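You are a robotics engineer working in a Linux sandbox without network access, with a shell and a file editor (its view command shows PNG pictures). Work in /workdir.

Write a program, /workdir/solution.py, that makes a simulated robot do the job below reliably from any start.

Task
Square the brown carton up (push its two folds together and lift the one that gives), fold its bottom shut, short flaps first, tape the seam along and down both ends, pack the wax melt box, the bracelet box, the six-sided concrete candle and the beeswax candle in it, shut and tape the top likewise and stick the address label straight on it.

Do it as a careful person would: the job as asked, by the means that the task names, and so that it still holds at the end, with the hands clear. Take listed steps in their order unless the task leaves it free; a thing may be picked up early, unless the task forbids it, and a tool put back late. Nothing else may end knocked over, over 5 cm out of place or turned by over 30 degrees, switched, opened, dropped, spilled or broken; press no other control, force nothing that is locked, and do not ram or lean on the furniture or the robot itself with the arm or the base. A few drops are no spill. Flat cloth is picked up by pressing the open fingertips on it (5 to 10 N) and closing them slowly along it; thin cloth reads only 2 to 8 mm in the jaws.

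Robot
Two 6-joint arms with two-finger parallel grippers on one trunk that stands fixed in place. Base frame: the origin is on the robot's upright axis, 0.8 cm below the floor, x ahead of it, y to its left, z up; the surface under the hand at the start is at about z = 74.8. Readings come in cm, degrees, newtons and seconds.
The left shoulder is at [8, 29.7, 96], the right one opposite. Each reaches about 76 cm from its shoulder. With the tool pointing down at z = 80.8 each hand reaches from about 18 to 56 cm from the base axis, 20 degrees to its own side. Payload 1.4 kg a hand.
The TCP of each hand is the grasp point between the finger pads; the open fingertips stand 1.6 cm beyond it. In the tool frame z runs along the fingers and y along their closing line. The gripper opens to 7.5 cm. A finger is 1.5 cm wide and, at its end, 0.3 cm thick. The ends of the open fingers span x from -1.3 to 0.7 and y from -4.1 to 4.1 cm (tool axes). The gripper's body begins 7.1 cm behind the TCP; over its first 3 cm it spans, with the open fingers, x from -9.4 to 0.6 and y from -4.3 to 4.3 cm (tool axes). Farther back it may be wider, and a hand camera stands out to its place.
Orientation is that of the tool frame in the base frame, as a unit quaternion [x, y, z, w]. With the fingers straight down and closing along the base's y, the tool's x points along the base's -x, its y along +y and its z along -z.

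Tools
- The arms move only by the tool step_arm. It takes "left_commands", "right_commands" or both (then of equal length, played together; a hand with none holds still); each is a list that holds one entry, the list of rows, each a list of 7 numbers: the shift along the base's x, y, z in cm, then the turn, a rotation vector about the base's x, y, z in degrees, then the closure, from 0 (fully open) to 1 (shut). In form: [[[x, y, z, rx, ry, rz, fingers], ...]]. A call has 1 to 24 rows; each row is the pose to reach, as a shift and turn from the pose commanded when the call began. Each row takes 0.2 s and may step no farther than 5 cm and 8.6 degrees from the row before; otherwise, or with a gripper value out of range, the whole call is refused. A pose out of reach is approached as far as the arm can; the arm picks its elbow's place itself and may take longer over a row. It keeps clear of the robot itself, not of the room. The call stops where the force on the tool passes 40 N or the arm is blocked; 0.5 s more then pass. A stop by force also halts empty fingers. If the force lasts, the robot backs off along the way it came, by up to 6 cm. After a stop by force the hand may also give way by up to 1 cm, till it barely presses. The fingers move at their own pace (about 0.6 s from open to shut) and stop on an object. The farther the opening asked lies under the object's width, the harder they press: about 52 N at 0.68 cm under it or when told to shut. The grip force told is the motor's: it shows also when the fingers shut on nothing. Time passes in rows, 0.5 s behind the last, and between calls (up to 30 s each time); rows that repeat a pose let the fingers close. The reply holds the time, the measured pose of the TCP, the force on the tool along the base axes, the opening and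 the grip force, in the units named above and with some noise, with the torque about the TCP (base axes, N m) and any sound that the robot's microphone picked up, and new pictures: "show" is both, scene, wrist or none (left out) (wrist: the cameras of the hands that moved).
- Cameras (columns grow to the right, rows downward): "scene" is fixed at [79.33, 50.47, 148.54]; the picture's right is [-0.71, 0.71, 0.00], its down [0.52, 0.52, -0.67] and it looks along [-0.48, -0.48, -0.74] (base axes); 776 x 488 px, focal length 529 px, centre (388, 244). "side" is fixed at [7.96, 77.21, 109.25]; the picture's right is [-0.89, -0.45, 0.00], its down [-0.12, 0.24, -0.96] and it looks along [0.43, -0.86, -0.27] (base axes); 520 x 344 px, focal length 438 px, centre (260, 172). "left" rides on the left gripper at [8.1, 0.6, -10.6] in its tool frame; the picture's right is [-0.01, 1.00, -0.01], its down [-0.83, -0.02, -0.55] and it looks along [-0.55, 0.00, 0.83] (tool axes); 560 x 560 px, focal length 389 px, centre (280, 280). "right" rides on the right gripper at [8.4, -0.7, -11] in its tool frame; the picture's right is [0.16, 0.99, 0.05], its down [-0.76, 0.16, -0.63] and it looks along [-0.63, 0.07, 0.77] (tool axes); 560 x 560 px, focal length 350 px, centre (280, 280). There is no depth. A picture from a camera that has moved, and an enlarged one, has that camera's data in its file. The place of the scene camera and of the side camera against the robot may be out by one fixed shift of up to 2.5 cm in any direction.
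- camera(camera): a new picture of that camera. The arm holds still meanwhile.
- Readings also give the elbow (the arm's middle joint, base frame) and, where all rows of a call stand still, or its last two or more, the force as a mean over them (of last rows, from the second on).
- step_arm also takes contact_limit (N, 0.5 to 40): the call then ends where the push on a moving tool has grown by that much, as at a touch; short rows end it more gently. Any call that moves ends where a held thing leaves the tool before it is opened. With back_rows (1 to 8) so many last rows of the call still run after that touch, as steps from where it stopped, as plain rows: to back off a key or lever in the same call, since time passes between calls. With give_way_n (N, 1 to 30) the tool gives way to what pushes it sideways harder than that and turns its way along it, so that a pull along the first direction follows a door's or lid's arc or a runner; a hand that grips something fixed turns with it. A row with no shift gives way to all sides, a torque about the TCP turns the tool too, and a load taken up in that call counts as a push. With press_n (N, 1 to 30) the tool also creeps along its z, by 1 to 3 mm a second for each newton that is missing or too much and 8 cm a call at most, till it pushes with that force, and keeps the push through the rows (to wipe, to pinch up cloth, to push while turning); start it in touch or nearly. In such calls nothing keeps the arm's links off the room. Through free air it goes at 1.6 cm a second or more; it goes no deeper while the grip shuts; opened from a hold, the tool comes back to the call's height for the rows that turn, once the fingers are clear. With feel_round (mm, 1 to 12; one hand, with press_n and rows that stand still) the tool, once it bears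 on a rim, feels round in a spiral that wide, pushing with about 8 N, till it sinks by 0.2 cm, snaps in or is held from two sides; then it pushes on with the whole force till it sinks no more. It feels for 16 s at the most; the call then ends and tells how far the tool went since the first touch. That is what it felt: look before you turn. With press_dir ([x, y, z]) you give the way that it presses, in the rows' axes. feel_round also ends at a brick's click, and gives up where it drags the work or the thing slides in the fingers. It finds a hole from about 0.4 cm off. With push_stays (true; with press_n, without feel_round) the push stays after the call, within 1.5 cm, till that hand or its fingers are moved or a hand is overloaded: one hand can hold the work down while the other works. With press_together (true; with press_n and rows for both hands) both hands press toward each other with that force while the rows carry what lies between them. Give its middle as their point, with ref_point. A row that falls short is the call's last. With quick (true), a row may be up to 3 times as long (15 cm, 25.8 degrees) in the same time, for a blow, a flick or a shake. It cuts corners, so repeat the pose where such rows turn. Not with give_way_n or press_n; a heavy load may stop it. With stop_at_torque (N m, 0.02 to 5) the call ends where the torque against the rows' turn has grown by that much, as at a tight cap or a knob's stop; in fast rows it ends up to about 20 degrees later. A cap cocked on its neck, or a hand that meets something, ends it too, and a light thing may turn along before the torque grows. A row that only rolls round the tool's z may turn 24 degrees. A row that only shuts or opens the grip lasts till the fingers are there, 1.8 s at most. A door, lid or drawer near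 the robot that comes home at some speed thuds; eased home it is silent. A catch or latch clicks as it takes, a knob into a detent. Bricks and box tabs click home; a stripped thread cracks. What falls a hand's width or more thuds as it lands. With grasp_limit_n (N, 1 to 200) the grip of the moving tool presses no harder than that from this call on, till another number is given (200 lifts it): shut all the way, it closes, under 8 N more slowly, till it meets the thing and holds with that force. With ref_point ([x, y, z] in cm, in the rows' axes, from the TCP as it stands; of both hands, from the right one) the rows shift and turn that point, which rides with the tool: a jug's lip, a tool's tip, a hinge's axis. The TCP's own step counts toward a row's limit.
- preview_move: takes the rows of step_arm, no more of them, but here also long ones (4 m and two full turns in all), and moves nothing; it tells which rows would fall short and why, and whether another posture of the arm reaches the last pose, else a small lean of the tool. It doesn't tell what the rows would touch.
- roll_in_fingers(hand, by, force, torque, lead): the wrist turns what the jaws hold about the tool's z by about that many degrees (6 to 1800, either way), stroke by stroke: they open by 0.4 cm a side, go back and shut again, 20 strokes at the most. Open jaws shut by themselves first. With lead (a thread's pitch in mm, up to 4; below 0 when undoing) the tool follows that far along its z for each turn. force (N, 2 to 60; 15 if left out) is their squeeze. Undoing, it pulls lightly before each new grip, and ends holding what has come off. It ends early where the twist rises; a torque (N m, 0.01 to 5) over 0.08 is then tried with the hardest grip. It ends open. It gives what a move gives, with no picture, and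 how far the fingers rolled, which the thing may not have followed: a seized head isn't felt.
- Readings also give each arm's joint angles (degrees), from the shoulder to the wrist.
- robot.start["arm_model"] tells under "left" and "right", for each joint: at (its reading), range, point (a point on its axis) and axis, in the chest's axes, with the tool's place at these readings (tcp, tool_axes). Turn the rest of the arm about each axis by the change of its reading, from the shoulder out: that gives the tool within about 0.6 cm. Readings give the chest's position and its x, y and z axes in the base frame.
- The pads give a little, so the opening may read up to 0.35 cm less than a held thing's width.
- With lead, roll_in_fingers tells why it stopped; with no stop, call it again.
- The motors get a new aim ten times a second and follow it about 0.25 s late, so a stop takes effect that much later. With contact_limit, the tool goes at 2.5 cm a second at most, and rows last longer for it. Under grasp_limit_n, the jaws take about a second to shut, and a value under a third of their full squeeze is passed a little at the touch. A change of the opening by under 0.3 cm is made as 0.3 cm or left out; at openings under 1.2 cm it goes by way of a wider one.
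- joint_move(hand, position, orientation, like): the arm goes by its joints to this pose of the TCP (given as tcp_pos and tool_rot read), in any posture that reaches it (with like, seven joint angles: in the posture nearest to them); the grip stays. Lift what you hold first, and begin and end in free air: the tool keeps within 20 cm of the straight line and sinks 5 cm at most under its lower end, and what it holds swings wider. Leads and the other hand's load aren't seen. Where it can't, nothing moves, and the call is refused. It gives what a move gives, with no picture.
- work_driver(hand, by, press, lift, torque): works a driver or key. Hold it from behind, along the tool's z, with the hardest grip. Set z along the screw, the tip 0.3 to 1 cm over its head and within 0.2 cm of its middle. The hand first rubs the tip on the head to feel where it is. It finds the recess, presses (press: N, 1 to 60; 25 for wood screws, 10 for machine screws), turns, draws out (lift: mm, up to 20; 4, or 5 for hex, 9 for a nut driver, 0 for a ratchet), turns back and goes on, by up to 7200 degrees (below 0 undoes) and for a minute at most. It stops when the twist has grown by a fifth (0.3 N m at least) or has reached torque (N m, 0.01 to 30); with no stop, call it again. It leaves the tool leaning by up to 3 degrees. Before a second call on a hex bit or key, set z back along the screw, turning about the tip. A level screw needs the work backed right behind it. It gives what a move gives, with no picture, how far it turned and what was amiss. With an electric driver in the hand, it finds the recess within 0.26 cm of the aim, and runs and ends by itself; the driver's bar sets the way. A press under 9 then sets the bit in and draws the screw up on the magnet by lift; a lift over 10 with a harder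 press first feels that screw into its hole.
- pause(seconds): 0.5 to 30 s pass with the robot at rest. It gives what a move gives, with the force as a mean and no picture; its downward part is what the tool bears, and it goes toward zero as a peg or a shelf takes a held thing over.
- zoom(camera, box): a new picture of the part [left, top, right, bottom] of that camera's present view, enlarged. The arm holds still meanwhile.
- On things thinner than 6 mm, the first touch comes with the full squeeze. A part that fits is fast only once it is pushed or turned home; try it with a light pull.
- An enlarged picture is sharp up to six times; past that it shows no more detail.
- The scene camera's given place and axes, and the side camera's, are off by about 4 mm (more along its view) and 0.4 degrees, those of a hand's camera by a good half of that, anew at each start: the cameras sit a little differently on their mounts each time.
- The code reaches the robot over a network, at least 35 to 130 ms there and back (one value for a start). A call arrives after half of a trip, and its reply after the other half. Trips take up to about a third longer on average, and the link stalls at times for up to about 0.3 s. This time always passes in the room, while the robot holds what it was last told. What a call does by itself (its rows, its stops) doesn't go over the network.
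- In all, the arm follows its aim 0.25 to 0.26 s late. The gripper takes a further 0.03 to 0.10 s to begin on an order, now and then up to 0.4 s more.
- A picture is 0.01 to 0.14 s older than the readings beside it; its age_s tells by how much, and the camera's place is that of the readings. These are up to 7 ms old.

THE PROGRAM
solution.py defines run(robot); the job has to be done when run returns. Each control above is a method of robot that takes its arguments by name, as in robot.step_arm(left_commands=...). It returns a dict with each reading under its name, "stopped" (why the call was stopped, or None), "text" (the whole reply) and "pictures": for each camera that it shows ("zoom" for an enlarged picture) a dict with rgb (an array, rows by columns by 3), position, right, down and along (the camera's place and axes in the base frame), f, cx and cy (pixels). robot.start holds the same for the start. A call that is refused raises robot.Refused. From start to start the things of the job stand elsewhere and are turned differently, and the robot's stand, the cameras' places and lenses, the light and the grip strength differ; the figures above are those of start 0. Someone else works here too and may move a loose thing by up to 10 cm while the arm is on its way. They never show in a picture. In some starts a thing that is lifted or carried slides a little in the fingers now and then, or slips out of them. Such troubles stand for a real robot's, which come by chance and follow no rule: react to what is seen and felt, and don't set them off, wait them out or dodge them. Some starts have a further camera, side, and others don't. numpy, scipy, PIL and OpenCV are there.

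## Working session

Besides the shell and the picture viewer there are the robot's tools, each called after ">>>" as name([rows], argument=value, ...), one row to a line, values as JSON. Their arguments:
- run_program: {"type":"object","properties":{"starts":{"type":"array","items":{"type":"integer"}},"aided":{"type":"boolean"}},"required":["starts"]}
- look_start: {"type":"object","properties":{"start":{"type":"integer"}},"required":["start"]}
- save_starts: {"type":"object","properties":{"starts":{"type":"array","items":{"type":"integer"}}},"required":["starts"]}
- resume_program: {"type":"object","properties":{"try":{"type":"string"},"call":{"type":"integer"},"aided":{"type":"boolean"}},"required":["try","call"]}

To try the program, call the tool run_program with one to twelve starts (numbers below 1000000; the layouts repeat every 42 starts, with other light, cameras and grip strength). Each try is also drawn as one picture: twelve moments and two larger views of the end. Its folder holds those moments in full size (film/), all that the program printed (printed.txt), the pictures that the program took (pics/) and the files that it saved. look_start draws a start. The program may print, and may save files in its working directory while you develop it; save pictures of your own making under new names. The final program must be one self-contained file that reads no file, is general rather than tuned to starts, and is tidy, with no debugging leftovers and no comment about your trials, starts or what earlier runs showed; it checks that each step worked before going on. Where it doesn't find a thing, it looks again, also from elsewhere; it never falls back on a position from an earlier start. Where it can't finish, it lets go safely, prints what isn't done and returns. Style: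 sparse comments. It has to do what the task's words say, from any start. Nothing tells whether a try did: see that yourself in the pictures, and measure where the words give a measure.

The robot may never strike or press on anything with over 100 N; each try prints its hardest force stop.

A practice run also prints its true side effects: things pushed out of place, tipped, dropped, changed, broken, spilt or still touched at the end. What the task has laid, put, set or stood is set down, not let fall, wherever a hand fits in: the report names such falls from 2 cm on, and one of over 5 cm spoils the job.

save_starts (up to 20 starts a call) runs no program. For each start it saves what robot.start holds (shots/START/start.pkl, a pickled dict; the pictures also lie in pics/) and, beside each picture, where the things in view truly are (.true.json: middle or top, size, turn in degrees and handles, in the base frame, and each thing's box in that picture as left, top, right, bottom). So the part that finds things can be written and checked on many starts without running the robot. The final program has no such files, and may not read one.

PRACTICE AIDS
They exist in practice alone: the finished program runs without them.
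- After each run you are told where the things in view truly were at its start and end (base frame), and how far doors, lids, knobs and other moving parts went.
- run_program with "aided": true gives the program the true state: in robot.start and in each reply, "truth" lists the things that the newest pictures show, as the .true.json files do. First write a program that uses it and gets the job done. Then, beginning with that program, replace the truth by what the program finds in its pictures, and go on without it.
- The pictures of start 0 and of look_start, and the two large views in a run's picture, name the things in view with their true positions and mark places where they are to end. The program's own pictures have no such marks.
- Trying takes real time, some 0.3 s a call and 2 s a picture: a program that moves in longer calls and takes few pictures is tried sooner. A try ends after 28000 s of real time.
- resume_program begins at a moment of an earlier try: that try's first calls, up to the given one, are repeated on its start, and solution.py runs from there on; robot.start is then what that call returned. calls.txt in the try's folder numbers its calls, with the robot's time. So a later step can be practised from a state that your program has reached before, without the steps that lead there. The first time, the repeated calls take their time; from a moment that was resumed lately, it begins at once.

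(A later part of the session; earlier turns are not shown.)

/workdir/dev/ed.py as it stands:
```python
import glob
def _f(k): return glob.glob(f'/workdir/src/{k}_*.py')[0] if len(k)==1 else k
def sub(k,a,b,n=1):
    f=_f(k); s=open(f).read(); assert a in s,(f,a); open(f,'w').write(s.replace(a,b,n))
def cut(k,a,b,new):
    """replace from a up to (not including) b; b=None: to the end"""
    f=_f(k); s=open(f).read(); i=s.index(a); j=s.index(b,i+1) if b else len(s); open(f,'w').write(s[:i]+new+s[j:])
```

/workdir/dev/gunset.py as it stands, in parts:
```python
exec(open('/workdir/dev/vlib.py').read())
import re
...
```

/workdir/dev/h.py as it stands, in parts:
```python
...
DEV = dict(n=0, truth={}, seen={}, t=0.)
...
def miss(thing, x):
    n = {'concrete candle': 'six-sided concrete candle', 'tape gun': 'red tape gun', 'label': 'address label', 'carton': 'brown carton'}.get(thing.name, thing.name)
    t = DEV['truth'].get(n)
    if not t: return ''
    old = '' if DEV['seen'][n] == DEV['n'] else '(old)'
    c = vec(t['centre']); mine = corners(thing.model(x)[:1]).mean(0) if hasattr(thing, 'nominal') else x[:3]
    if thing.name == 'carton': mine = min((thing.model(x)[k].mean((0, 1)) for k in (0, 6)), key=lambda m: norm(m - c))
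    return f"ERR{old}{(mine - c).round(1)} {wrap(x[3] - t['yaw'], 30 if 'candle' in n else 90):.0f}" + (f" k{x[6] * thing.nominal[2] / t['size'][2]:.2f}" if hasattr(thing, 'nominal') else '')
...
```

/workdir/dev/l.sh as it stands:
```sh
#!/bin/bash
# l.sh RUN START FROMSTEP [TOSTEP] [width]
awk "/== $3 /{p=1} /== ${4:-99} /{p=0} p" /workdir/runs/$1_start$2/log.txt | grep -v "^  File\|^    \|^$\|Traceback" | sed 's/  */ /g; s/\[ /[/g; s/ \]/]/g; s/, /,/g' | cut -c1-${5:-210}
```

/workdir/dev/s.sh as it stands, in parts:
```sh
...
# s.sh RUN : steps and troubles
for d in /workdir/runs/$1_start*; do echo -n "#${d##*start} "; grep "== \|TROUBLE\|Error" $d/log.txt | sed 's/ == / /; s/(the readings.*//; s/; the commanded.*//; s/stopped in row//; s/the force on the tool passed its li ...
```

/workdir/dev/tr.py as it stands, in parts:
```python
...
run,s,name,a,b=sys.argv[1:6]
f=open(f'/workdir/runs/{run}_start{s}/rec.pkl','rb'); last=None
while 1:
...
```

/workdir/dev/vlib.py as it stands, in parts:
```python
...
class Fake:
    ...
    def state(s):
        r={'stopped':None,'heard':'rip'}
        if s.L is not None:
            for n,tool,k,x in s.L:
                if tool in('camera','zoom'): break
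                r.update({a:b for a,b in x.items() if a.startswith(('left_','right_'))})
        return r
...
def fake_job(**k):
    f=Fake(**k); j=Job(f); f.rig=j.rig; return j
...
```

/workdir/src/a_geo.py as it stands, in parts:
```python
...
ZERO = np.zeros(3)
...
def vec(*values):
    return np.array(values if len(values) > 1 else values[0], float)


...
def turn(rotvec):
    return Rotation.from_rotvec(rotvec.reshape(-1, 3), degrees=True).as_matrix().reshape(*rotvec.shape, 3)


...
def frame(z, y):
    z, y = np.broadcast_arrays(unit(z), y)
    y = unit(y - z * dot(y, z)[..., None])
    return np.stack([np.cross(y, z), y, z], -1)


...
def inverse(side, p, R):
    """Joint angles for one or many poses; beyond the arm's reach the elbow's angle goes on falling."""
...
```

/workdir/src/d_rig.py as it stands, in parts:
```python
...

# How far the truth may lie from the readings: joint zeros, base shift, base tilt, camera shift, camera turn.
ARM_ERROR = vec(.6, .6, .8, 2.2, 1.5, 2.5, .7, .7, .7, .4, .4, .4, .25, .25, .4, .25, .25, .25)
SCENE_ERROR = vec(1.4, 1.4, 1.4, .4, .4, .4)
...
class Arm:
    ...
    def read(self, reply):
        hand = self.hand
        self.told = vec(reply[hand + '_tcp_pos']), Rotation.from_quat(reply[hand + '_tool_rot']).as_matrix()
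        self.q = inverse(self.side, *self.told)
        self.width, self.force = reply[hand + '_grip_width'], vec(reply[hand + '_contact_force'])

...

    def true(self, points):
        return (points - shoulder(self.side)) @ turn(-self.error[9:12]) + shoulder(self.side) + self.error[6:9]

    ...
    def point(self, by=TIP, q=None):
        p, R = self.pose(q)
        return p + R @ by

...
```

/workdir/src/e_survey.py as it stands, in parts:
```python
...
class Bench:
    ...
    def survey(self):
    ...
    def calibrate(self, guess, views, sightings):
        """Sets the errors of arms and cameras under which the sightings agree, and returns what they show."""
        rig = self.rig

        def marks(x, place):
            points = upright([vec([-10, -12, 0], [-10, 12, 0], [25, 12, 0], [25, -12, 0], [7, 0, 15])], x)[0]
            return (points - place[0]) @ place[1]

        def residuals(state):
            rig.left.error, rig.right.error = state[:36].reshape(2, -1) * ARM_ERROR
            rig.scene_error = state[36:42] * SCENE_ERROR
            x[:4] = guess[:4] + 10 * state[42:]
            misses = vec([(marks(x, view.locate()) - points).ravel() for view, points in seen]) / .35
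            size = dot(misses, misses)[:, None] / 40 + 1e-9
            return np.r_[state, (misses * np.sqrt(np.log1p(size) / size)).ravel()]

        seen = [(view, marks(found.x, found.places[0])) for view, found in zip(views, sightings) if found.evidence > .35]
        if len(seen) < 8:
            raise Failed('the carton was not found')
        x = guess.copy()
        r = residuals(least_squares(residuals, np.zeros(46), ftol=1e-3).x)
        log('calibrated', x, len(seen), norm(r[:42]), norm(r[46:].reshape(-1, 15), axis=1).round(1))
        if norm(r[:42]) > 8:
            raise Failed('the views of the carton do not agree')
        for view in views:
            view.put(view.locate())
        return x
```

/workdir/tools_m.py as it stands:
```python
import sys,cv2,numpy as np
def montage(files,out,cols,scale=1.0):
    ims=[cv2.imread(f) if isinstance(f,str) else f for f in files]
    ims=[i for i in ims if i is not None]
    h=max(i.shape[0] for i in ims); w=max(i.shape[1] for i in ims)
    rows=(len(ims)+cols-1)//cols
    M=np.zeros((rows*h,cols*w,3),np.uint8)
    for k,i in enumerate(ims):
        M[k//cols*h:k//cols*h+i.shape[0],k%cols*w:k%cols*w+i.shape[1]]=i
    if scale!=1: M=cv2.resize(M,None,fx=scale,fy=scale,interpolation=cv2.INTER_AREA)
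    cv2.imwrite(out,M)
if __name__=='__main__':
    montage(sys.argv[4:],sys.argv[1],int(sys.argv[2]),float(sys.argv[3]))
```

```bash
cd /workdir; cat src/i_pack.py
```

```text
# ---------------------------------------------------------------- packing and labelling

FLOOR = 2 * BOARD
SPREAD_FLAP = ((12, 0, 5.5), (0, 0, 5.5), (-20, 2, 5.5), (-45, 4, 5.3), (-70, 5, 5), (-95, 6, 4.5), (-110, 7, 4.3))
LABEL_SPOT = vec(-1, -3.1, 0)


def canted(good, grasp, rotvec):
    """The grasp as it sets the good down on one edge, which keeps the wrist off the long flaps."""
    S = turn(rotvec)
    return grasp._replace(point=dot(S, grasp.point[..., None, :]) + good.width / 2 * sin(norm(rotvec, axis=-1))[..., None] * Z,
                          R=S @ grasp.R)


def pinch_label(azimuth, dip, flip):
    """Level jaws on the free end of the label, at the corner that they come from."""
    z = toward(azimuth) * cos(dip)[..., None] - np.multiply.outer(sin(dip), Z)
    point = -5.6 * X - np.multiply.outer(np.clip(azimuth / 13, -2.6, 2.6), Y)
    return Aim(point, frame(z, np.multiply.outer(flip, Z)), by=ZERO)


def lay_label(azimuth, flip, top, height):
    """The label's far end comes to the carton first, and both its sides are level."""
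    level = pinch_label(azimuth, 0 * azimuth, flip)
    return level._replace(point=level.point + LABEL_SPOT + np.multiply.outer(top + height, Z),
                          R=turn(np.multiply.outer(6.5 * height, Y)) @ level.R)


def press_label(top, R, x, z, down=0.):
    return Aim(LABEL_SPOT + vec(x, 0, top + z), R, 1, -down * Z)


class Packer(Taper):
    def packing_site(self):
        sites = self.sites(range(36, 52), range(-4, 13), range(40, 86, 5))
        aims = {arm: [push_short_flap(arm.side, TALL, *stage) for stage in ((-110, 0, 4.3, -1), (-85, 0, 9.5), (100, 0, 4.3))]
                for arm in self.rig.arms}
        aims[self.right] += [pinch_right_flap(TALL), above(pinch_right_flap(TALL), 5)]
        aims[self.left] += [Aim(vec(5 * end, 0, z), leaning(-12, 90 + 90 * end, 90 + 90 * end)) for end in (-1, 1) for z in (2, 19)]
        cost = norm((sites - vec(44, 2, self.level, 45)) / vec(10, 10, 1, 30), axis=1)
        flared = seen_from_base(sites[:, None], Aim(FOOTPRINT * (1.7, 1, 0), np.eye(3))).point
        cost += sum(lack(norm(flared - good.x[:3], axis=-1).min(1), 7) for good in self.goods) / 3
        return self.choose_site(sites, cost, FOOTPRINT, aims)

    def open_top(self):
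        """Bends the short flaps outward, which leaves room for the hand."""
        carton, arms = self.carton, self.rig.arms
        self.watch(*arms)
        self.carry(self.packing_site())

        def both(*stages):
            return {arm: [push_short_flap(arm.side, TALL, *stage, -1) for stage in stages] for arm in arms}

        for _ in range(3):
            for arm, (aim,) in both((9, 0, 10)).items():
                self.go(arm, carton.x, aim)
            self.play(carton.x, both(*SPREAD_FLAP), .7)
            self.rig.wait(6)
            self.play(carton.x, both((-80, 0, 4.5), (-40, 0, 6), (-20, 0, 10)), 1.5)
            carton.x[[NEAR_FLAP, FAR_FLAP]] = -60
            self.watch(*arms)
            if carton.x[[NEAR_FLAP, FAR_FLAP]].max() < -45:
                return
        raise Failed('the top flaps do not stay open')

    def slot(self, good):
        """The boxes go on each other at the far end, the concrete candle to the near end, the tall one between."""
        lower, upper, concrete, _ = self.goods
        furthest = LONG / 2 - .7 - good.length / 2
        if good is lower:
            return vec(furthest, -.5, FLOOR)
        if good is upper:
            return vec(min(furthest, lower.packed[0]), lower.packed[1], FLOOR + lower.height)
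        if good is concrete:
            return vec(-furthest, -1.8, FLOOR)
        return vec((concrete.packed[0] + lower.packed[0]) / 2 - 1.3, 1.5, FLOOR)

    def plan_packing(self, good):
        """A grasp, the grasp once the good is lifted, the cant to set it down with, and its slot."""
        arm, box, tall = self.left, good.period == 180, good.height > good.length
        if good.x[5]:
            return self.restage(good)
        tilts, alongs = grid(range(-25, 16, 5), np.linspace(0, .33, 4) * good.length if box else [0])
        rolls, cants = grid(range(0, 360, good.period), (0, -10, 10) if box else [0])
        up = grasp_on(good, *np.broadcast_arrays(tilts[:, None], rolls, cants, alongs[:, None]))
        q = postures(arm, good.x, [up, above(up, 6)])
        picks = lack(margin(q).min(-1), 10) + lack(self.rig.gap(arm, q, 7, self.screens(good)).min(-1), 1) + abs(cants) / 20
        g, way, x, y, lean = grid(range(len(tilts)), np.add.outer((0, 180), [0] if box else (0, -10, 10)),
                                  np.linspace(-.9, .9, 7) if tall else (0, -.3), (0, -.5, .5, -1, 1),
                                  [0] if tall else (0, -6, 6, -11, 11))
        g = g.astype(int)
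        k, ideal = picks.argmin(1)[g], self.slot(good)
        slots = np.c_[ideal + np.c_[x * np.sign(ideal[0]), y, 0 * x], way - rolls[k]]
        leans = lean[:, None] * toward(rolls[k])
        down = canted(good, grasp_on(good, tilts[g], rolls[k], 0, alongs[g]), leans)
        sites = self.carton.site_of(slots)
        q = postures(arm, sites, [above(down, height) for height in (0, 4, 8, 12)])
        cost = picks.min(1)[g] + abs(y) / 4 + alongs[g] / 10 + abs(tilts[g]) / 100 + abs(lean) / 25
        cost += 2 * lack(self.room_for(good, sites, dots(self.screens(good, self.carton))), 1.8) if tall else abs(x)
        best, flaw = self.rig.choose({arm: q}, cost, 1.3, opening=good.width + .6, shape=self.screens(good), alone=True)
        g, k = g[best], k[best]
        log('pack', good.name, slots[best], 'flaw %.1f pick %.1f' % (flaw, picks[g, k]), margin(q[best]).round(), self.rig.gap(arm, q[best], good.width + .6, self.screens(good), True), tilts[g], alongs[g], cants[k], lean[best], self.room_for(good, sites[best], dots(self.screens(good, self.carton))).round(1))
        if picks[g, k] + flaw > 3 and not good.restaged:
            return self.restage(good)
        return (*(grasp_on(good, tilts[g], rolls[k], cant, alongs[g]) for cant in (cants[k], 0)), leans[best], slots[best])

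    def follow_carton(self):
        for good in self.goods:
            if good.packed is not None:
                good.x[:4] = self.carton.site_of(good.packed)

    def pack_one(self, good):
        carton, arm = self.carton, self.left
        _, grasp, lean, slot = self.pick(good, lambda: self.plan_packing(good))
        for _ in range(3):
            before = carton.x
            self.go(arm, carton.site_of(slot), above(grasp, 12.5 - slot[2]), .7)
            self.watch()
            if norm((carton.x - before)[:2]) < 1:
                break
        grasp = canted(good, self.in_hand(good, grasp), lean)
        found = fit(standing_carton, carton.x, STANDING_SPREAD, [self.rig.view(arm)], .8, slack=.3)
        log('refine', found.evidence, found.x - carton.x, miss(carton, found.x))
        if found.evidence > .35:
            carton.x = found.x
        self.follow_carton()
        self.lower_into_slot(good, grasp, slot)

    def lower_into_slot(self, good, grasp, slot):
        """The low goods are drawn up to the end walls, to leave room for the tall one."""
        carton, arm = self.carton, self.left
        site, hover, low = carton.site_of(slot), above(grasp, 11.5 - slot[2]), above(grasp, .25)
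        self.play(site, {arm: [hover]})
        track = self.settle(arm, site, hover)
        self.play(track, {arm: [low]}, contact_limit=22)
        log('lag', (arm.point(PAD) - seen_from_base(site, low).point) @ spin(carton.x[3]))
        if (arm.point(PAD) - seen_from_base(site, low).point)[2] > .8:
            self.play(track, {arm: [hover]}, 1.5)
            raise Failed(f'the {good.name} does not get down to its place')
        tuck = np.r_[.5 * np.sign(slot[0]) * toward(carton.x[3]), 0] * (good.height < good.length)
        self.play(track + tuck, {arm: [low]})
        self.release(good, site + tuck, good.width + 1)
        good.packed = carton.slot_of(good.x)
        self.play(track, {arm: [hover]}, 1.5)
        if not self.recognise(good, [self.rig.view(arm), self.rig.look(arm, good.middle, 30, 75)], 3):
            raise Failed(f'the {good.name} is not where it was set down')
        good.packed = carton.slot_of(good.x)
        log('packed', good.packed, slot)

    def pack(self):
        self.rig.stand_by(self.right)
        for good in self.goods:
            if good.packed is None:
                self.pack_one(good)
        self.things = [thing for thing in self.things if thing not in self.goods]

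    def fold_top_short_flaps(self):
        self.watch(*self.rig.arms)
        self.clear_long_flaps()
        if not any(self.bend_short_flaps(angle, 8) > 48 for angle in (100, 106, 110)):
            raise Failed('the short flaps do not stay folded')

    def plan_label(self, top):
        """The grasp on the label, and the aim that lays it."""
        arm, carton = self.right, self.carton
        azimuth, dip, flip, height = grid(range(-50, 61, 5), (8, 12, 16, 22), (1, -1), (1.6, 2.2, 2.8, 3.4))
        grasp, lay = pinch_label(azimuth, dip, flip), lay_label(azimuth, flip, top, height)
        q = np.concatenate([postures(arm, self.feeder.x, [grasp, above(grasp, 0, 4), above(grasp, 8, 3)]),
                            postures(arm, carton.x, [lay, above(lay, 0, 7), above(lay, 6)])], 1)
        gaps = self.rig.gap(arm, q, 1.2, carton.shape, True)
        cost = (abs(azimuth - 25) / 60 + abs(dip - 12) / 12 + abs(height - 2) / 2
                + lack(gaps[:, :3].min(1), 1.5) + lack(gaps[:, 3:].min(1), .7))
        best, flaw = self.rig.choose({arm: q}, cost, 1.5, opening=2, shape=self.obstacles(self.feeder, carton), alone=True)
        log('label', flaw, azimuth[best], dip[best], flip[best], height[best], margin(q[best]).round(), gaps[best])
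        return one_of(grasp, best), one_of(lay, best)

    def plan_pressing(self, top):
        """How the left fingers get at the label while the right ones hold it."""
        tilt, azimuth, roll = grid(range(20, 66, 5), range(-140, -19, 10), range(-60, 61, 20))
        R = leaning(tilt, azimuth, azimuth + roll)
        q = postures(self.left, self.carton.x, [press_label(top, R, x, z) for x, z in ((3, 5), (0, 2), (0, 0))])
        best, flaw = self.rig.choose({self.left: q}, abs(tilt - 35) / 80 + abs(roll) / 120, 1.5, opening=0,
                                     shape=self.obstacles(self.carton))
        log('press', flaw, tilt[best], azimuth[best], roll[best], margin(q[best]).round())
        return partial(press_label, top, R[best])

    def label(self):
        rig, feeder, left, right = self.rig, self.feeder, self.left, self.right
        self.find(right, feeder)
        top = rim_height(self.carton.x) + BOARD
        grasp, lay = self.plan_label(top)
        self.go(right, feeder.x, above(grasp, 0, 4)._replace(grip=closure(2)))
        track = self.settle(right, feeder.x, above(grasp, 0, 4))
        self.play(track, {right: [grasp]})
        rig.grip(right, 1, 20)
        self.play(track, {right: [above(grasp, 2, 1)]}, .5)
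        self.play(track, {right: [above(grasp, 8, 3)]})
        right.carry(upright([cuboid(-4, 5.7, -3.8, 3.8, 4, 8)], feeder.x))
        self.watch(left)
        rig.stand_by(left)
        site = self.carton.x
        self.go(right, site, above(lay, 6), .6)
        track = self.settle(right, site, above(lay, 6))
        self.play(track, {right: [lay]}, .6)
        right.let_go()
        press = self.plan_pressing(top)
        self.go(left, site, press(3.4, 5))
        self.play(site, {left: [press(3.4, 0), press(3.4, 0, 9)]}, .7, rest=4)
        away = unit((lay.point - press(3.4, 0).point) * (X + Y))
        self.play(track, {right: [lay._replace(grip=.85)]}, rest=4)
        self.play(track, {right: [lay._replace(point=lay.point + far * away - low * Z) for far, low in ((3.5, .7), (6.5, 0))]}, .6)
        self.play(site, {left: [press(3.4, 2), press(0, 2), press(0, 0), press(0, 0, 8)]}, .7)
        self.play(site, {left: [press(0, 2), press(-4, 2), press(-4, 0), press(-4, 0, 8), press(-4, 5)]}, .7)
        rig.stand_by(right)
        self.find_label()

    def find_label(self):
        """Where the label lies on the carton."""
        views = self.watch(*self.rig.arms)
        spot = self.carton.site_of(np.r_[LABEL_SPOT + (rim_height(self.carton.x) + BOARD) * Z, 0])
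        found = best_fit(label_shape, search(label_shape, spot, 5, range(-24, 25, 8), views), (1, 1, 0, 5), views)
        log('stuck', found.evidence, (found.x[:3] - self.carton.x[:3]) @ spin(spot[3]), found.x[3] - spot[3])
        if found.evidence < SURE:
            raise Failed('the label is not on the carton')
        return found.x

    def smooth_label(self):
        site, arm = self.find_label(), self.left
        self.rig.stand_by(self.right)
        R = self.plan_pressing(site[2] - self.level)(0, 0).R
        spots = [vec(x, y, 0) for y in (1.8, -1.8) for x in np.sign(y) * vec(4.3, 0, -4.3)]
        self.go(arm, site, Aim(spots[0] + 4 * Z, R, 1))
        self.play(site, {arm: [Aim(spot + up * Z, R, 1, -down * Z) for spot in spots
                               for up, down in ((1.5, 0), (0, 0), (0, 10), (0, 10), (0, 10), (1.5, 0))]})
        self.rig.stand_by(arm)
        if abs(site[3] - self.carton.x[3]) > 6:
            print('The label is not quite straight.')
```

```bash
cd /workdir; cp -r src /tmp/src_082; cat > /tmp/cal_eval.py <<'E'
import sys
exec(open('/workdir/dev/vlib.py').read())
out=[]
def log(*a): out.append(' '.join(map(str,a)))
for d in sys.argv[1:]:
    out.clear(); DEV['truth'].clear()
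    j=fake_job(d='/workdir/runs/'+d)
    try: j.survey()
    except Exception as e: print(d,'EXC',repr(e)[:80])
    print(d, 'carton',miss(j.carton,j.carton.x), [o.split(']')[1].split('[')[0][:9] for o in out if o.startswith('calibrated')], ' | '.join(o.split('ERR')[1].replace('(old)','') for o in out if 'ERR' in o), flush=True)
    print('   L',j.left.error[:12].round(1),'R',j.right.error[:12].round(1), flush=True)
E
time python3 /tmp/cal_eval.py 082_start27 082_start24
```

```text
082_start27 carton ERR[-2.5  0.3  0.5] -0 [' 12 6.095', ' 13 6.248'] [-2.5  0.4  0.6] -0 | [-2.4  0.3  0.5] -0 | [-2.6  0.3  0.5] -1 k0.99 | [-2.5  0.3  0.5] 0 k0.99 | [-2.4  0.5  0.3] 1 k0.96 | [-2.4  0.5  0.5] -1 k1.00
   L [ 0.3  0.   0.3  1.9  0.3 -2.5 -1.2  0.3  0.3 -0.1 -0.1 -0.1] R [-0.3  0.1  0.2  9.8 -2.3 -2.1  1.4 -0.1 -0.3 -0.   0.5 -0.1]
082_start24 carton ERR(old)[-1.1 -0.3 -0. ] -1 [' 13 3.358', ' 13 3.389'] [-1.1 -0.2  0. ] -0 | [-1.2 -0.3  0.1] -0 | [-1.  -0.4  0.1] -0 k1.00 | [-0.9 -0.4  0. ] -1 k1.00 | [-0.9 -0.3 -0.1] 14 k0.97 | [-0.8 -0.1 -0. ] -0 k0.99
   L [-0.1  0.4  0.2  2.6 -1.2  0.5  0.4  0.2  0.1  0.  -0.   0. ] R [ 0.1  0.2  0.3  1.2  1.6  1.5 -0.4 -0.1  0.1 -0.2 -0.1  0. ]
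real	0m38.079s
user	0m41.758s
sys	0m0.925s
```

```bash
cd /workdir; cat > /tmp/e.py <<'E'
exec(open('/workdir/dev/ed.py').read())
sub('d',"""# How far the truth may lie from the readings: joint zeros, base shift, base tilt, camera shift, camera turn.
ARM_ERROR = vec(.6, .6, .8, 2.2, 1.5, 2.5, .7, .7, .7, .4, .4, .4, .25, .25, .4, .25, .25, .25)""",
"""# How far the truth may lie from the readings: joint zeros, TCP shift, base tilt, camera shift, camera turn.
ARM_ERROR = vec(.6, .6, .8, 3.2, 2.2, 3., .3, .3, .3, .4, .4, .4, .25, .25, .4, .25, .25, .25)""")
sub('d',"""    def true(self, points):
""","""    def assume(self, error):
        \"\"\"The TCP's shift is that in the middle of the work space, which fixes the shift of the base.\"\"\"
        middle = vec(43, 27 * self.side, 92)
        self.error = error.copy()
        self.error[6:9] += middle + error[6:9] - self.point(ZERO, inverse(self.side, middle, frame(-Z, Y)))

    def true(self, points):
""")
sub('e',"""            rig.left.error, rig.right.error = state[:36].reshape(2, -1) * ARM_ERROR
""","""            for arm, error in zip(rig.arms, state[:36].reshape(2, -1) * ARM_ERROR):
                arm.assume(error)
""")
E
python3 /tmp/e.py; (python3 /tmp/cal_eval.py 082_start27 082_start24 082_start25 082_start26 082_start28 082_start29 > /tmp/c1.txt &  python3 /tmp/cal_eval.py 082_start30 082_start31 082_start86 082_start87 082_start88 082_start89 > /tmp/c2.txt; wait); cat /tmp/c1.txt /tmp/c2.txt; for s in 25 26 28 29 30 31 86 87 88 89; do grep -m1 "tape gun" runs/082_start$s/log.txt | sed 's/.*ERR//'; done
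```

```text
082_start27 carton ERR[-0.1  0.1  0.1] 0 [' 12 4.652', ' 13 4.536'] [0.3 0.4 0.2] -0 | [0.3 0.3 0.1] 0 | [-0.2  0.2  0.1] -0 k0.98 | [-0.3  0.1  0.1] 0 k0.99 | [-0.2  0.3 -0. ] 1 k0.96 | [-0.3  0.3  0.1] -1 k1.00
   L [ 0.   0.   0.3  1.9  0.4 -2.5  0.9 -0.1 -0.1 -0.  -0.1 -0. ] R [ 0.2 -0.2  0.1 10.4 -2.5 -1.9  4.3 -0.6 -1.1 -0.1  0.4  0.1]
082_start24 carton ERR(old)[-0.2 -0.1 -0.1] -1 [' 13 3.091', ' 13 3.102'] [-0.3 -0.  -0.1] -0 | [-0.3 -0.1  0. ] -0 | [ 0.  -0.1 -0. ] -1 k1.01 | [-0.  -0.2 -0. ] -1 k1.00 | [ 0.  -0.1 -0.1] 15 k0.98 | [ 0.1  0.1 -0.1] -0 k0.99
   L [ 0.   0.4  0.2  2.7 -1.2  0.6  1.3  0.5  0.   0.  -0.1 -0. ] R [ 0.1  0.2  0.3  1.2  1.6  1.6  0.5  0.1  0.1 -0.2 -0.1  0.1]
082_start25 carton ERR[-0.  -0.1  0.1] -0 [' 13 3.809', ' 13 3.899'] [-0.4 -0.   0.2] -1 | [-0.3 -0.2  0.2] -1 | [ 0.  -0.3  0.1] -1 k0.98 | [ 0.2 -0.1  0.1] -1 k0.97 | [0.1 0.1 0.2] -2 k1.00 | [0.4 0.1 0.1] -7 k0.98
   L [-0.   0.1  0.7  0.6 -0.4  5.6  0.5  0.5  0.2  0.  -0.1  0. ] R [-0.1  0.6  0.6 -2.1  1.   3.3 -0.6  0.2  0.5 -0.5 -0.5 -0.1]
082_start26 carton ERR[-0.2 -0.  -0. ] -0 [' 13 2.875', ' 13 2.900'] [-0.1 -0.  -0. ] 0 | [-0.1 -0.1 -0. ] -0 | [ 0.   0.  -0.2] -3 k0.97 | [-0.1 -0.  -0.1] -0 k0.98 | [-0.5 -0.2 -0.1] -0 k1.00 | [-0.  0. -0.] -0 k0.99
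   L [-0.2  0.3  0.4  2.4 -0.4  0.6  1.2  0.   0.2  0.1  0.1  0.1] R [-0.1  0.1  0.2 -0.7 -1.3 -1.9 -0.1 -0.3  0.2 -0.1 -0.  -0. ]
082_start28 carton ERR[-0.2 -0.2  0.2] -1 [' 13 3.538', ' 13 3.552'] [-0.1 -0.   0.1] -1 | [-0.2  0.   0.1] -0 | [-0.3 -0.4  0.1] -1 k0.98 | [ 0.1 -0.1 -0. ] -13 k0.97 | [-0.2 -0.3  0.1] -1 k0.98 | [-0.1 -0.1  0.1] -1 k0.99
   L [-0.3  0.4  0.7  2.  -0.6 -0.3  1.1 -0.2  0.1  0.1 -0.2  0.1] R [-0.1  0.5 -0.   0.5 -1.2 -0.7  0.3 -0.3  0.4 -0.3  0.  -0. ]
082_start29 carton ERR[-0.3  0.   0.3] 0 [' 12 2.681', ' 12 2.666'] [-0.4  0.2  0.4] 0 | [-0.3  0.3  0.2] 0 | [-0.4 -0.1  0.3] 0 k1.00 | [-0.3 -0.2  0.2] -11 k0.96 | [-0.4 -0.2  0.3] -1 k0.99 | [-0.2 -0.1  0.3] -0 k1.00
   L [ 0.1  0.   0.  -1.2  0.7  0.2 -0.6 -0.1  0.   0.1 -0.1 -0. ] R [-0.   0.2  0.   0.9 -1.9 -1.4  0.5 -0.4 -0.  -0.1 -0.2 -0. ]
082_start30 carton ERR[-0.1 -0.2  0.2] -0 [' 13 2.786', ' 13 2.908'] [-0.1  0.1  0.2] -0 | [-0.3  0.   0.2] 0 | [-0.1 -0.1  0.1] 5 k0.97 | [-0.2 -0.1  0.2] -1 k0.98 | [-0.1  0.   0.2] 0 k1.00 | [-0.1  0.   0.3] 1 k1.01
   L [-0.1 -0.   0.5  1.7 -0.5  0.3  0.8  0.   0.   0.  -0.1  0. ] R [ 0.   0.3  0.1 -1.8 -1.5 -1.1 -0.6 -0.5  0.2 -0.3 -0.2  0. ]
082_start31 carton ERR[-0.2 -0.1  0.1] -0 [' 13 3.082', ' 13 3.100'] [-0.1  0.   0.1] 0 | [-0.  -0.1  0. ] 0 | [-0.2 -0.1 -0. ] -13 k0.97 | [-0.3 -0.1  0. ] -0 k0.97 | [-0.1  0.1  0. ] -0 k0.97 | [-0.3 -0.1  0. ] 0 k0.97
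   L [ 0.4  0.4  0.1  1.4  1.8 -3.1  0.6 -0.4  0.1 -0.  -0.  -0.2] R [-0.1  0.4  0.2 -1.4 -0.8 -0.1 -0.4 -0.3  0.3 -0.3 -0.2 -0. ]
082_start86 carton ERR[-0.3  0.   0.1] 0 [' 12 2.890', ' 13 3.298'] [-0.4  0.4  0.2] 0 | [-0.2  0.1  0.3] 0 | [-0.2 -0.1  0. ] -14 k0.97 | [-0.2 -0.1  0.1] -0 k0.98 | [-0.4 -0.3  0.1] -0 k0.97 | [-0.2 -0.1  0.2] -1 k0.99
   L [-0.1  0.5  0.6  0.2 -0.5  2.7  0.3  0.4  0.3  0.1 -0.2  0. ] R [-0.1  0.6  0.5 -1.3 -0.4 -2.1 -0.3 -0.1  0.8 -0.1  0.1 -0. ]
082_start87 carton ERR[-0.2 -0.   0. ] -0 [' 13 4.106', ' 13 4.031'] [-0.   0.   0.2] 1 | [0.  0.  0.1] 0 | [-0.2 -0.1 -0.1] -3 k0.96 | [-0.6 -0.3  0.1] 0 k0.98 | [-0.4 -0.2  0.1] -0 k1.00 | [-0.2 -0.1  0.1] 1 k1.00
   L [-0.2 -0.1  0.4  1.8 -1.9 -3.2  0.9  0.2 -0.4  0.2 -0.2  0.1] R [-0.5  0.5  0.5 -1.3 -2.6 -0.5 -0.3 -0.3  0.6 -0.7 -0.2 -0.2]
082_start88 carton ERR[ 0.4  0.1 -0.3] -0 [' 13 3.693', ' 13 3.753'] [ 0.3 -0.1 -0.3] -0 | [ 0.3 -0.3 -0.4] -0 | [ 0.2  0.1 -0.3] -0 k0.98 | [ 0.3  0.  -0.5] -10 k0.96 | [ 0.2  0.4 -0.3] -0 k0.98 | [ 0.2  0.2 -0.3] -0 k0.99
   L [-0.5  0.3  0.3 -0.1 -1.8 -3.5  0.1 -0.1  0.   0.5 -0.4  0.2] R [-0.3  0.4  0.1  1.4 -0.2 -0.6  0.6  0.1  0.1 -0.5 -0.3 -0.1]
082_start89 carton ERR[ 0.  -0.   0.1] 0 [' 13 2.778', ' 13 2.779'] [-0.   0.1  0.2] 1 | [-0.1  0.1  0.1] 1 | [-0.   0.2  0.1] 0 k0.97 | [-0.   0.2 -0.1] 4 k0.96 | [-0.3 -0.   0.1] -1 k1.00 | [-0.2  0.2  0.1] -3 k0.97
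   L [ 0.2 -0.1  0.7 -0.9  2.  -0.9 -0.1 -0.3  0.2 -0.   0.  -0.1] R [-0.1  0.   0.3  4.   0.1 -2.6  1.9  0.3 -0.3 -0.1 -0.  -0. ]
(old)[-0.3 -0.1 -0.1] -1
(old)[-0.5  0.1 -0.1] 0
[-0.5  0.1 -0.1] -1
(old)[-0.4  0.2  0.5] 0
[-0.1  0.2  0.1] -0
(old)[ 0.1  0.5 -0. ] 0
(old)[-0.6  0.1 -0.2] 0
(old)[-0.2  0.3 -0.1] 0
[ 0.1 -0.1 -0.2] -0
[-0.7 -0.1  0.1] 0
```

```bash
cd /workdir; for s in 24 25 27 28 29 30 31 86 87 89; do echo -n "$s: "; sed -n '/== 15 label/,/== 16/p' runs/082_start$s/log.txt | grep " label:" | grep -o "R\[[^]]*\] F\[[^]]*\] w[0-9.-]*" | sed 's/.*w//' | tr '\n' ' '; echo; done; sed -n '/^def feeder_shape/,/^def table/p;/^def label_shape/,/^$/p' src/c_models.py; dev/l.sh 082 27 15 16 170 | head -70
```

```text
24: 1.97 1.97 0.04 0.04 0.04 0.04 0.04 1.13 1.13 
25: 1.98 1.98 0.07 0.04 0.04 0.04 0.04 1.14 1.14 
27: 1.98 1.98 0.00 0.00 0.00 0.00 0.00 1.10 1.10 2.00 2.00 0.00 0.00 0.00 0.00 0.00 1.10 1.10 2.00 2.00 0.42 0.42 0.02 0.02 0.02 1.12 1.12 
28: 1.98 1.98 0.24 0.03 0.03 0.03 0.03 1.11 1.11 
29: 1.99 1.99 0.03 0.03 0.03 0.03 0.03 1.12 1.12 
30: 1.98 1.98 0.06 0.03 0.03 0.03 0.03 1.14 1.14 
31: 2.00 2.00 0.04 0.04 0.04 0.04 0.04 1.12 1.12 
86: 1.98 1.98 0.05 0.05 0.05 0.05 0.05 1.14 1.14 
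87: 1.98 1.98 0.05 0.05 0.05 0.05 0.05 1.15 1.15 
89: 1.98 1.98 0.03 0.03 0.03 0.03 0.03 1.11 1.11 
def label_shape(x):
    return upright([cuboid(-5.7, 5.7, -3.8, 3.8, -.03, 0), cuboid(4.25, 5.7, -3.8, 3.8, 0, .01)], x)

def feeder_shape(x):
    return upright([cuboid(-2.4, 8.3, -5.87, 5.87, -7.4, -.25)], x) + label_shape(x)


def table_shape(x):
606 1194s == 15 label
607 1197s look:846 R[37.2 -47.4 89.5] F[4 -2 0] w4.98 m16 C[46.5,6.5,79.5] y35 t90 w89/- B-,-,90,- T90,90,90,90 
609 1197s see label 0.68 [41.92 -47.2 82.03 -6.59] ERR[-2.7 0. 0.5] -1
609 1197s label 0.044196926840467506 30.0 12.0 1.0 2.8 [10. 9. 9. 26. 19. 27.] [4. 3.17 4. 0.93 3.52 4.]
610 1204s label:2193 R[33.8 -49.7 82.3] F[-1 1 3] w1.98 m9 C[46.5,6.5,79.5] y35 t90 w89/- B-,-,90,- T90,90,90,90 
611 1205s settle:1169 R[33.9 -49.7 82.4] F[-2 -2 -1] w1.98 m9 C[46.5,6.5,79.5] y35 t90 w89/- B-,-,90,- T90,90,90,90 
612 1207s label:2195 R[37.6 -48.2 82.2] F[-2 0 3] w1.98 m10 C[46.5,6.5,79.5] y35 t90 w89/- B-,-,90,- T90,90,90,90 
613 1208s label:2196 R[37.6 -48.2 82.1] F[-3 3 3] w0.00 m10 C[46.5,6.5,79.5] y35 t90 w89/- B-,-,90,- T90,90,90,90 
614 1210s label:2197 R[36.8 -48.6 84.] F[2 1 -4] w0.00 m9 C[46.5,6.5,79.5] y35 t90 w89/- B-,-,90,- T90,90,90,90 
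615 1212s label:2198 R[35. -49.4 90.1] F[1 0 -5] w0.00 m9 C[46.5,6.5,79.5] y35 t90 w89/- B-,-,90,- T90,90,90,90 
616 1213s look:846 L[41.1 8.8 98.3] F[7 -4 3] w0.00 m34 C[46.5,6.5,79.5] y35 t90 w89/- B-,-,90,- T90,90,90,90 
618 1213s watch 0.49 [48.8 0.8 74.5 35.4 91.1 90. 90. 90. 90. 90.] ERR[-2.3 0.5 0.6] 0 C[46.5,6.5,79.5] y35 t90 w89/- B-,-,90,- T90,90,90,90
619 1217s stand_by:793 L[27.8 42.5 101.1] F[3 3 3] w0.00 m25 C[46.5,6.5,79.5] y35 t90 w-/- B-,-,-,- T-,-,-,- 
620 1222s label:2203 R[46.8 -6. 94.2] F[-6 -1 3] w0.00 m10 C[46.5,6.5,79.5] y35 t90 w89/91 B90,-,90,90 T90,90,90,90 
621 1223s settle:1169 R[47. -6. 94.3] F[-7 -1 3] w0.00 m28 C[46.5,6.5,79.5] y35 t90 w89/91 B90,-,90,90 T90,90,90,90 
622 1226s label:2205 R[47.1 -5.9 88.3] F[-2 -2 4] w0.00 m27 C[46.5,6.5,79.5] y35 t90 w89/91 B90,-,90,90 T90,90,90,90 
622 1226s press 0.02343887992562644 45.0 -120.0 0.0 [23. 38. 41.]
623 1230s label:2208 L[52.3 0.2 91.] F[-11 4 -2] w0.00 m21 C[46.5,6.5,79.5] y35 t90 w89/91 B90,-,-,90 T90,90,90,90 
624 1234s label:2209 L[52. -0. 85.4] F[3 2 16] w0.00 m31 C[46.5,6.5,79.5] y35 t90 w89/91 B-,-,90,90 T90,90,90,90 
625 1236s label:2211 R[47.2 -5.9 88.3] F[-2 -1 4] w1.10 m27 C[46.5,6.5,79.5] y35 t90 w89/91 B-,-,90,90 T90,90,90,90 
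626 1239s label:2212 R[43.3 -10.9 88.1] F[5 2 -6] w1.10 m15 C[46.5,6.5,79.5] y35 t90 w89/91 B-,-,90,90 T90,90,90,90 
627 1244s label:2213 L[49.3 -2.1 85.4] F[-7 5 12] w0.00 m28 C[46.5,6.5,79.5] y35 t90 w89/91 B-,-,90,90 T90,90,90,90 
629 1251s label:2214 L[46.6 -4.6 90.4] F[4 -2 -2] w0.00 m38 C[46.5,6.5,79.5] y35 t90 w89/91 B90,-,90,90 T90,90,90,90 
630 1255s stand_by:793 R[27.6 -42.3 100.9] F[-1 0 -3] w1.10 m17 C[46.5,6.5,79.5] y35 t90 w89/91 B90,-,90,90 T90,90,90,90 
631 1257s look:846 L[44.5 10.3 99.2] F[6 -2 2] w0.00 m24 C[46.5,6.5,79.5] y35 t90 w89/91 B-,-,90,- T90,90,90,90 
633 1260s look:846 R[40.5 -3.9 99.1] F[-7 -4 -4] w1.10 m23 C[46.5,6.5,79.5] y35 t90 w89/91 B90,-,90,- T90,90,90,90 
635 1260s watch 0.45 [48.7 0.8 74.5 35.4 91.1 90. 90. 90. 90. 90.] ERR[-2.4 0.5 0.6] 0 C[46.5,6.5,79.5] y35 t90 w89/91 B90,-,90,- T90,90,90,90
635 1260s stuck 0.3960047868912824 [4.94 -1.47 11.3] -0.1345701634841845
635 1260s !!TROUBLE the label is not on the carton
636 1262s look:846 L[44.8 10. 100.3] F[-8 4 -5] w0.00 m11 C[46.5,6.5,79.5] y35 t90 w89/91 B90,-,90,- T90,90,90,90 
638 1264s look:846 R[40.2 -2.9 97.7] F[8 3 4] w1.10 m38 C[46.5,6.5,79.5] y35 t90 w89/91 B90,-,90,- T90,90,90,90 
640 1264s watch 0.44 [48.4 0.9 74.5 35.5 91.1 90. 90. 90. 90. 90.] ERR[-2.7 0.5 0.6] 1 C[46.5,6.5,79.5] y35 t90 w89/91 B90,-,90,- T90,90,90,90
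641 1267s look:846 R[40.3 -39.8 90.9] F[6 -2 1] w1.10 m39 C[46.5,6.5,79.5] y35 t90 w89/- B-,-,90,- T90,90,90,90 
643 1267s see label 0.69 [42.34 -46.93 81.92 -6.6] ERR[-2.3 0.3 0.4] -1
643 1267s label 0.04399215527344161 30.0 12.0 1.0 2.8 [10. 9. 9. 25. 19. 27.] [4. 2.9 3.82 0.93 3.52 4.]
644 1272s label:2193 R[34.3 -49.5 82.7] F[-2 0 3] w2.00 m9 C[46.5,6.5,79.5] y35 t90 w89/- B-,-,90,- T90,90,90,90 
645 1273s settle:1169 R[34.3 -49.5 82.3] F[-1 4 3] w2.00 m9 C[46.5,6.5,79.5] y35 t90 w89/- B-,-,90,- T90,90,90,90 
646 1275s label:2195 R[38. -47.9 81.6] F[-2 -1 3] w2.00 m10 C[46.5,6.5,79.5] y35 t90 w89/- B-,-,90,- T90,90,90,90 
647 1277s label:2196 R[38. -47.9 81.6] F[-2 1 2] w0.00 m10 C[46.5,6.5,79.5] y35 t90 w89/- B-,-,90,- T90,90,90,90 
648 1279s label:2197 R[37.1 -48.4 83.4] F[2 0 -4] w0.00 m9 C[46.5,6.5,79.5] y35 t90 w89/- B-,-,90,- T90,90,90,90 
649 1281s label:2198 R[35.3 -49.2 89.8] F[1 1 -3] w0.00 m9 C[46.5,6.5,79.5] y35 t90 w89/- B-,-,90,- T90,90,90,90 
650 1282s look:846 L[42.6 10.6 102.1] F[7 -3 4] w0.00 m12 C[46.5,6.5,79.5] y35 t90 w89/- B-,-,90,- T90,90,90,90 
652 1282s watch 0.46 [48.6 0.8 74.5 35.3 91.1 90. 90. 90. 90. 90.] ERR[-2.5 0.5 0.6] 0 C[46.5,6.5,79.5] y35 t90 w89/- B-,-,90,- T90,90,90,90
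653 1287s stand_by:793 L[27.6 42.4 101.] F[3 3 4] w0.00 m16 C[46.5,6.5,79.5] y35 t90 w-/- B-,-,-,- T-,-,-,- 
654 1292s label:2203 R[46.6 -6. 94.2] F[-5 -1 3] w0.00 m10 C[46.5,6.5,79.5] y35 t90 w89/91 B90,-,90,90 T90,90,90,90 
655 1293s settle:1169 R[47. -6. 94.2] F[-7 -1 2] w0.00 m28 C[46.5,6.5,79.5] y35 t90 w89/91 B90,-,90,90 T90,90,90,90 
656 1296s label:2205 R[47.1 -6.1 88.4] F[-1 0 3] w0.00 m26 C[46.5,6.5,79.5] y35 t90 w89/91 B90,-,90,90 T90,90,90,90 
656 1296s press 0.0 35.0 -90.0 20.0 [28. 40. 43.]
657 1300s label:2208 L[52.2 -0.2 91.] F[-11 5 -3] w0.00 m26 C[46.5,6.5,79.5] y35 t90 w89/91 B90,-,-,90 T90,90,90,90 
658 1304s label:2209 L[51.9 -0.2 85.3] F[-7 4 14] w0.00 m36 C[46.5,6.5,79.5] y35 t90 w89/91 B-,-,90,90 T90,90,90,90 
659 1305s label:2211 R[47.1 -6.1 88.4] F[1 0 3] w1.10 m26 C[46.5,6.5,79.5] y35 t90 w89/91 B-,-,90,90 T90,90,90,90 
660 1309s label:2212 R[43.3 -11. 88.] F[4 2 -4] w1.10 m15 C[46.5,6.5,79.5] y35 t90 w89/91 B-,-,90,90 T90,90,90,90 
661 1313s label:2213 L[49. -2.2 85.4] F[2 0 14] w0.00 m33 C[46.5,6.5,79.5] y35 t90 w89/91 B90,-,90,90 T90,90,90,90 
663 1321s label:2214 L[46.6 -4.6 90.5] F[6 -4 -1] w0.00 m40 C[46.5,6.5,79.5] y35 t90 w89/91 B90,-,90,90 T90,90,90,90 
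664 1325s stand_by:793 R[28.1 -42.4 101.] F[1 1 -3] w1.10 m17 C[46.5,6.5,79.5] y35 t90 w89/91 B90,-,90,90 T90,90,90,90 
665 1326s look:846 L[41.3 7.2 98.8] F[2 -1 -1] w0.00 m27 C[46.5,6.5,79.5] y35 t90 w89/91 B-,-,90,- T90,90,90,90 
667 1330s look:846 R[44.4 -8.1 99.1] F[-8 -1 -2] w1.10 m21 C[46.5,6.5,79.5] y35 t90 w89/91 B90,-,90,- T90,90,90,90 
669 1330s watch 0.43 [49.4 0.8 74.5 35.2 91.1 90. 90. 90. 90. 90.] ERR[-1.7 0.5 0.6] 0 C[46.5,6.5,79.5] y35 t90 w89/91 B90,-,90,- T90,90,90,90
669 1330s stuck 0.36287966166858904 [5.22 -1.54 11.3] -0.20553156982747822
669 1330s !!TROUBLE the label is not on the carton
670 1332s look:846 L[41.5 4.6 98.5] F[-7 5 -3] w0.00 m24 C[46.5,6.5,79.5] y35 t90 w89/91 B90,-,90,- T90,90,90,90 
672 1333s look:846 R[45.9 -9.8 99.4] F[-11 0 -4] w1.10 m9 C[46.5,6.5,79.5] y35 t90 w89/91 B90,-,90,- T90,90,90,90 
674 1333s watch 0.45 [49.5 0.9 74.5 35.3 91.1 90. 90. 90. 90. 90.] ERR[-1.5 0.6 0.6] 0 C[46.5,6.5,79.5] y35 t90 w89/91 B90,-,90,- T90,90,90,90
675 1336s look:846 R[41.7 -43.7 90.6] F[9 -2 2] w1.10 m11 C[46.5,6.5,79.5] y35 t90 w89/91 B-,-,90,- T90,90,90,90 
677 1336s see label 0.59 [42.59 -46.91 81.88 -6.21] ERR[-2. 0.3 0.4] -0
677 1336s label 0.01892610895320207 20.0 12.0 1.0 2.8 [10. 11. 10. 20. 9. 21.] [4. 1.91 4. 0.95 3.55 4.]
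678 1342s label:2193 R[34.4 -48.3 82.1] F[-3 -2 4] w2.00 m11 C[46.5,6.5,79.5] y35 t90 w89/91 B-,-,90,- T90,90,90,90 
679 1342s settle:1169 R[34.6 -48.4 82.3] F[-2 0 0] w2.00 m11 C[46.5,6.5,79.5] y35 t90 w89/91 B-,-,90,- T90,90,90,90 
680 1344s label:2195 R[38.3 -47.2 82.] F[-3 0 4] w2.00 m10 C[46.5,6.5,79.5] y35 t90 w89/91 B-,-,90,- T90,90,90,90 
681 1346s label:2196 R[38.3 -47.2 81.6] F[-7 2 3] w0.42 m10 C[46.5,6.5,79.5] y35 t90 w89/91 B-,-,90,- T90,90,90,90 
```

```bash
cd /workdir; cat runs/08[0-2]_start*/log.txt | grep " label:\| smooth_label:" | grep -o "L\[[^]]*\] F\[[^]]*\] w[0-9.-]*" | sed 's/.*w//' | sort | uniq -c; cat runs/08[0-2]_start*/log.txt runs/07[5-9]_start*/log.txt | grep " label:" | grep -o "R\[[^]]*\] F\[[^]]*\] w0[0-9.-]*" | sed 's/.*w//' | sort | uniq -c
```

```text
    158 0.00
     15 0.00
     19 0.02
     92 0.03
     38 0.04
     29 0.05
      2 0.06
      1 0.07
      1 0.12
      1 0.24
      2 0.42
```

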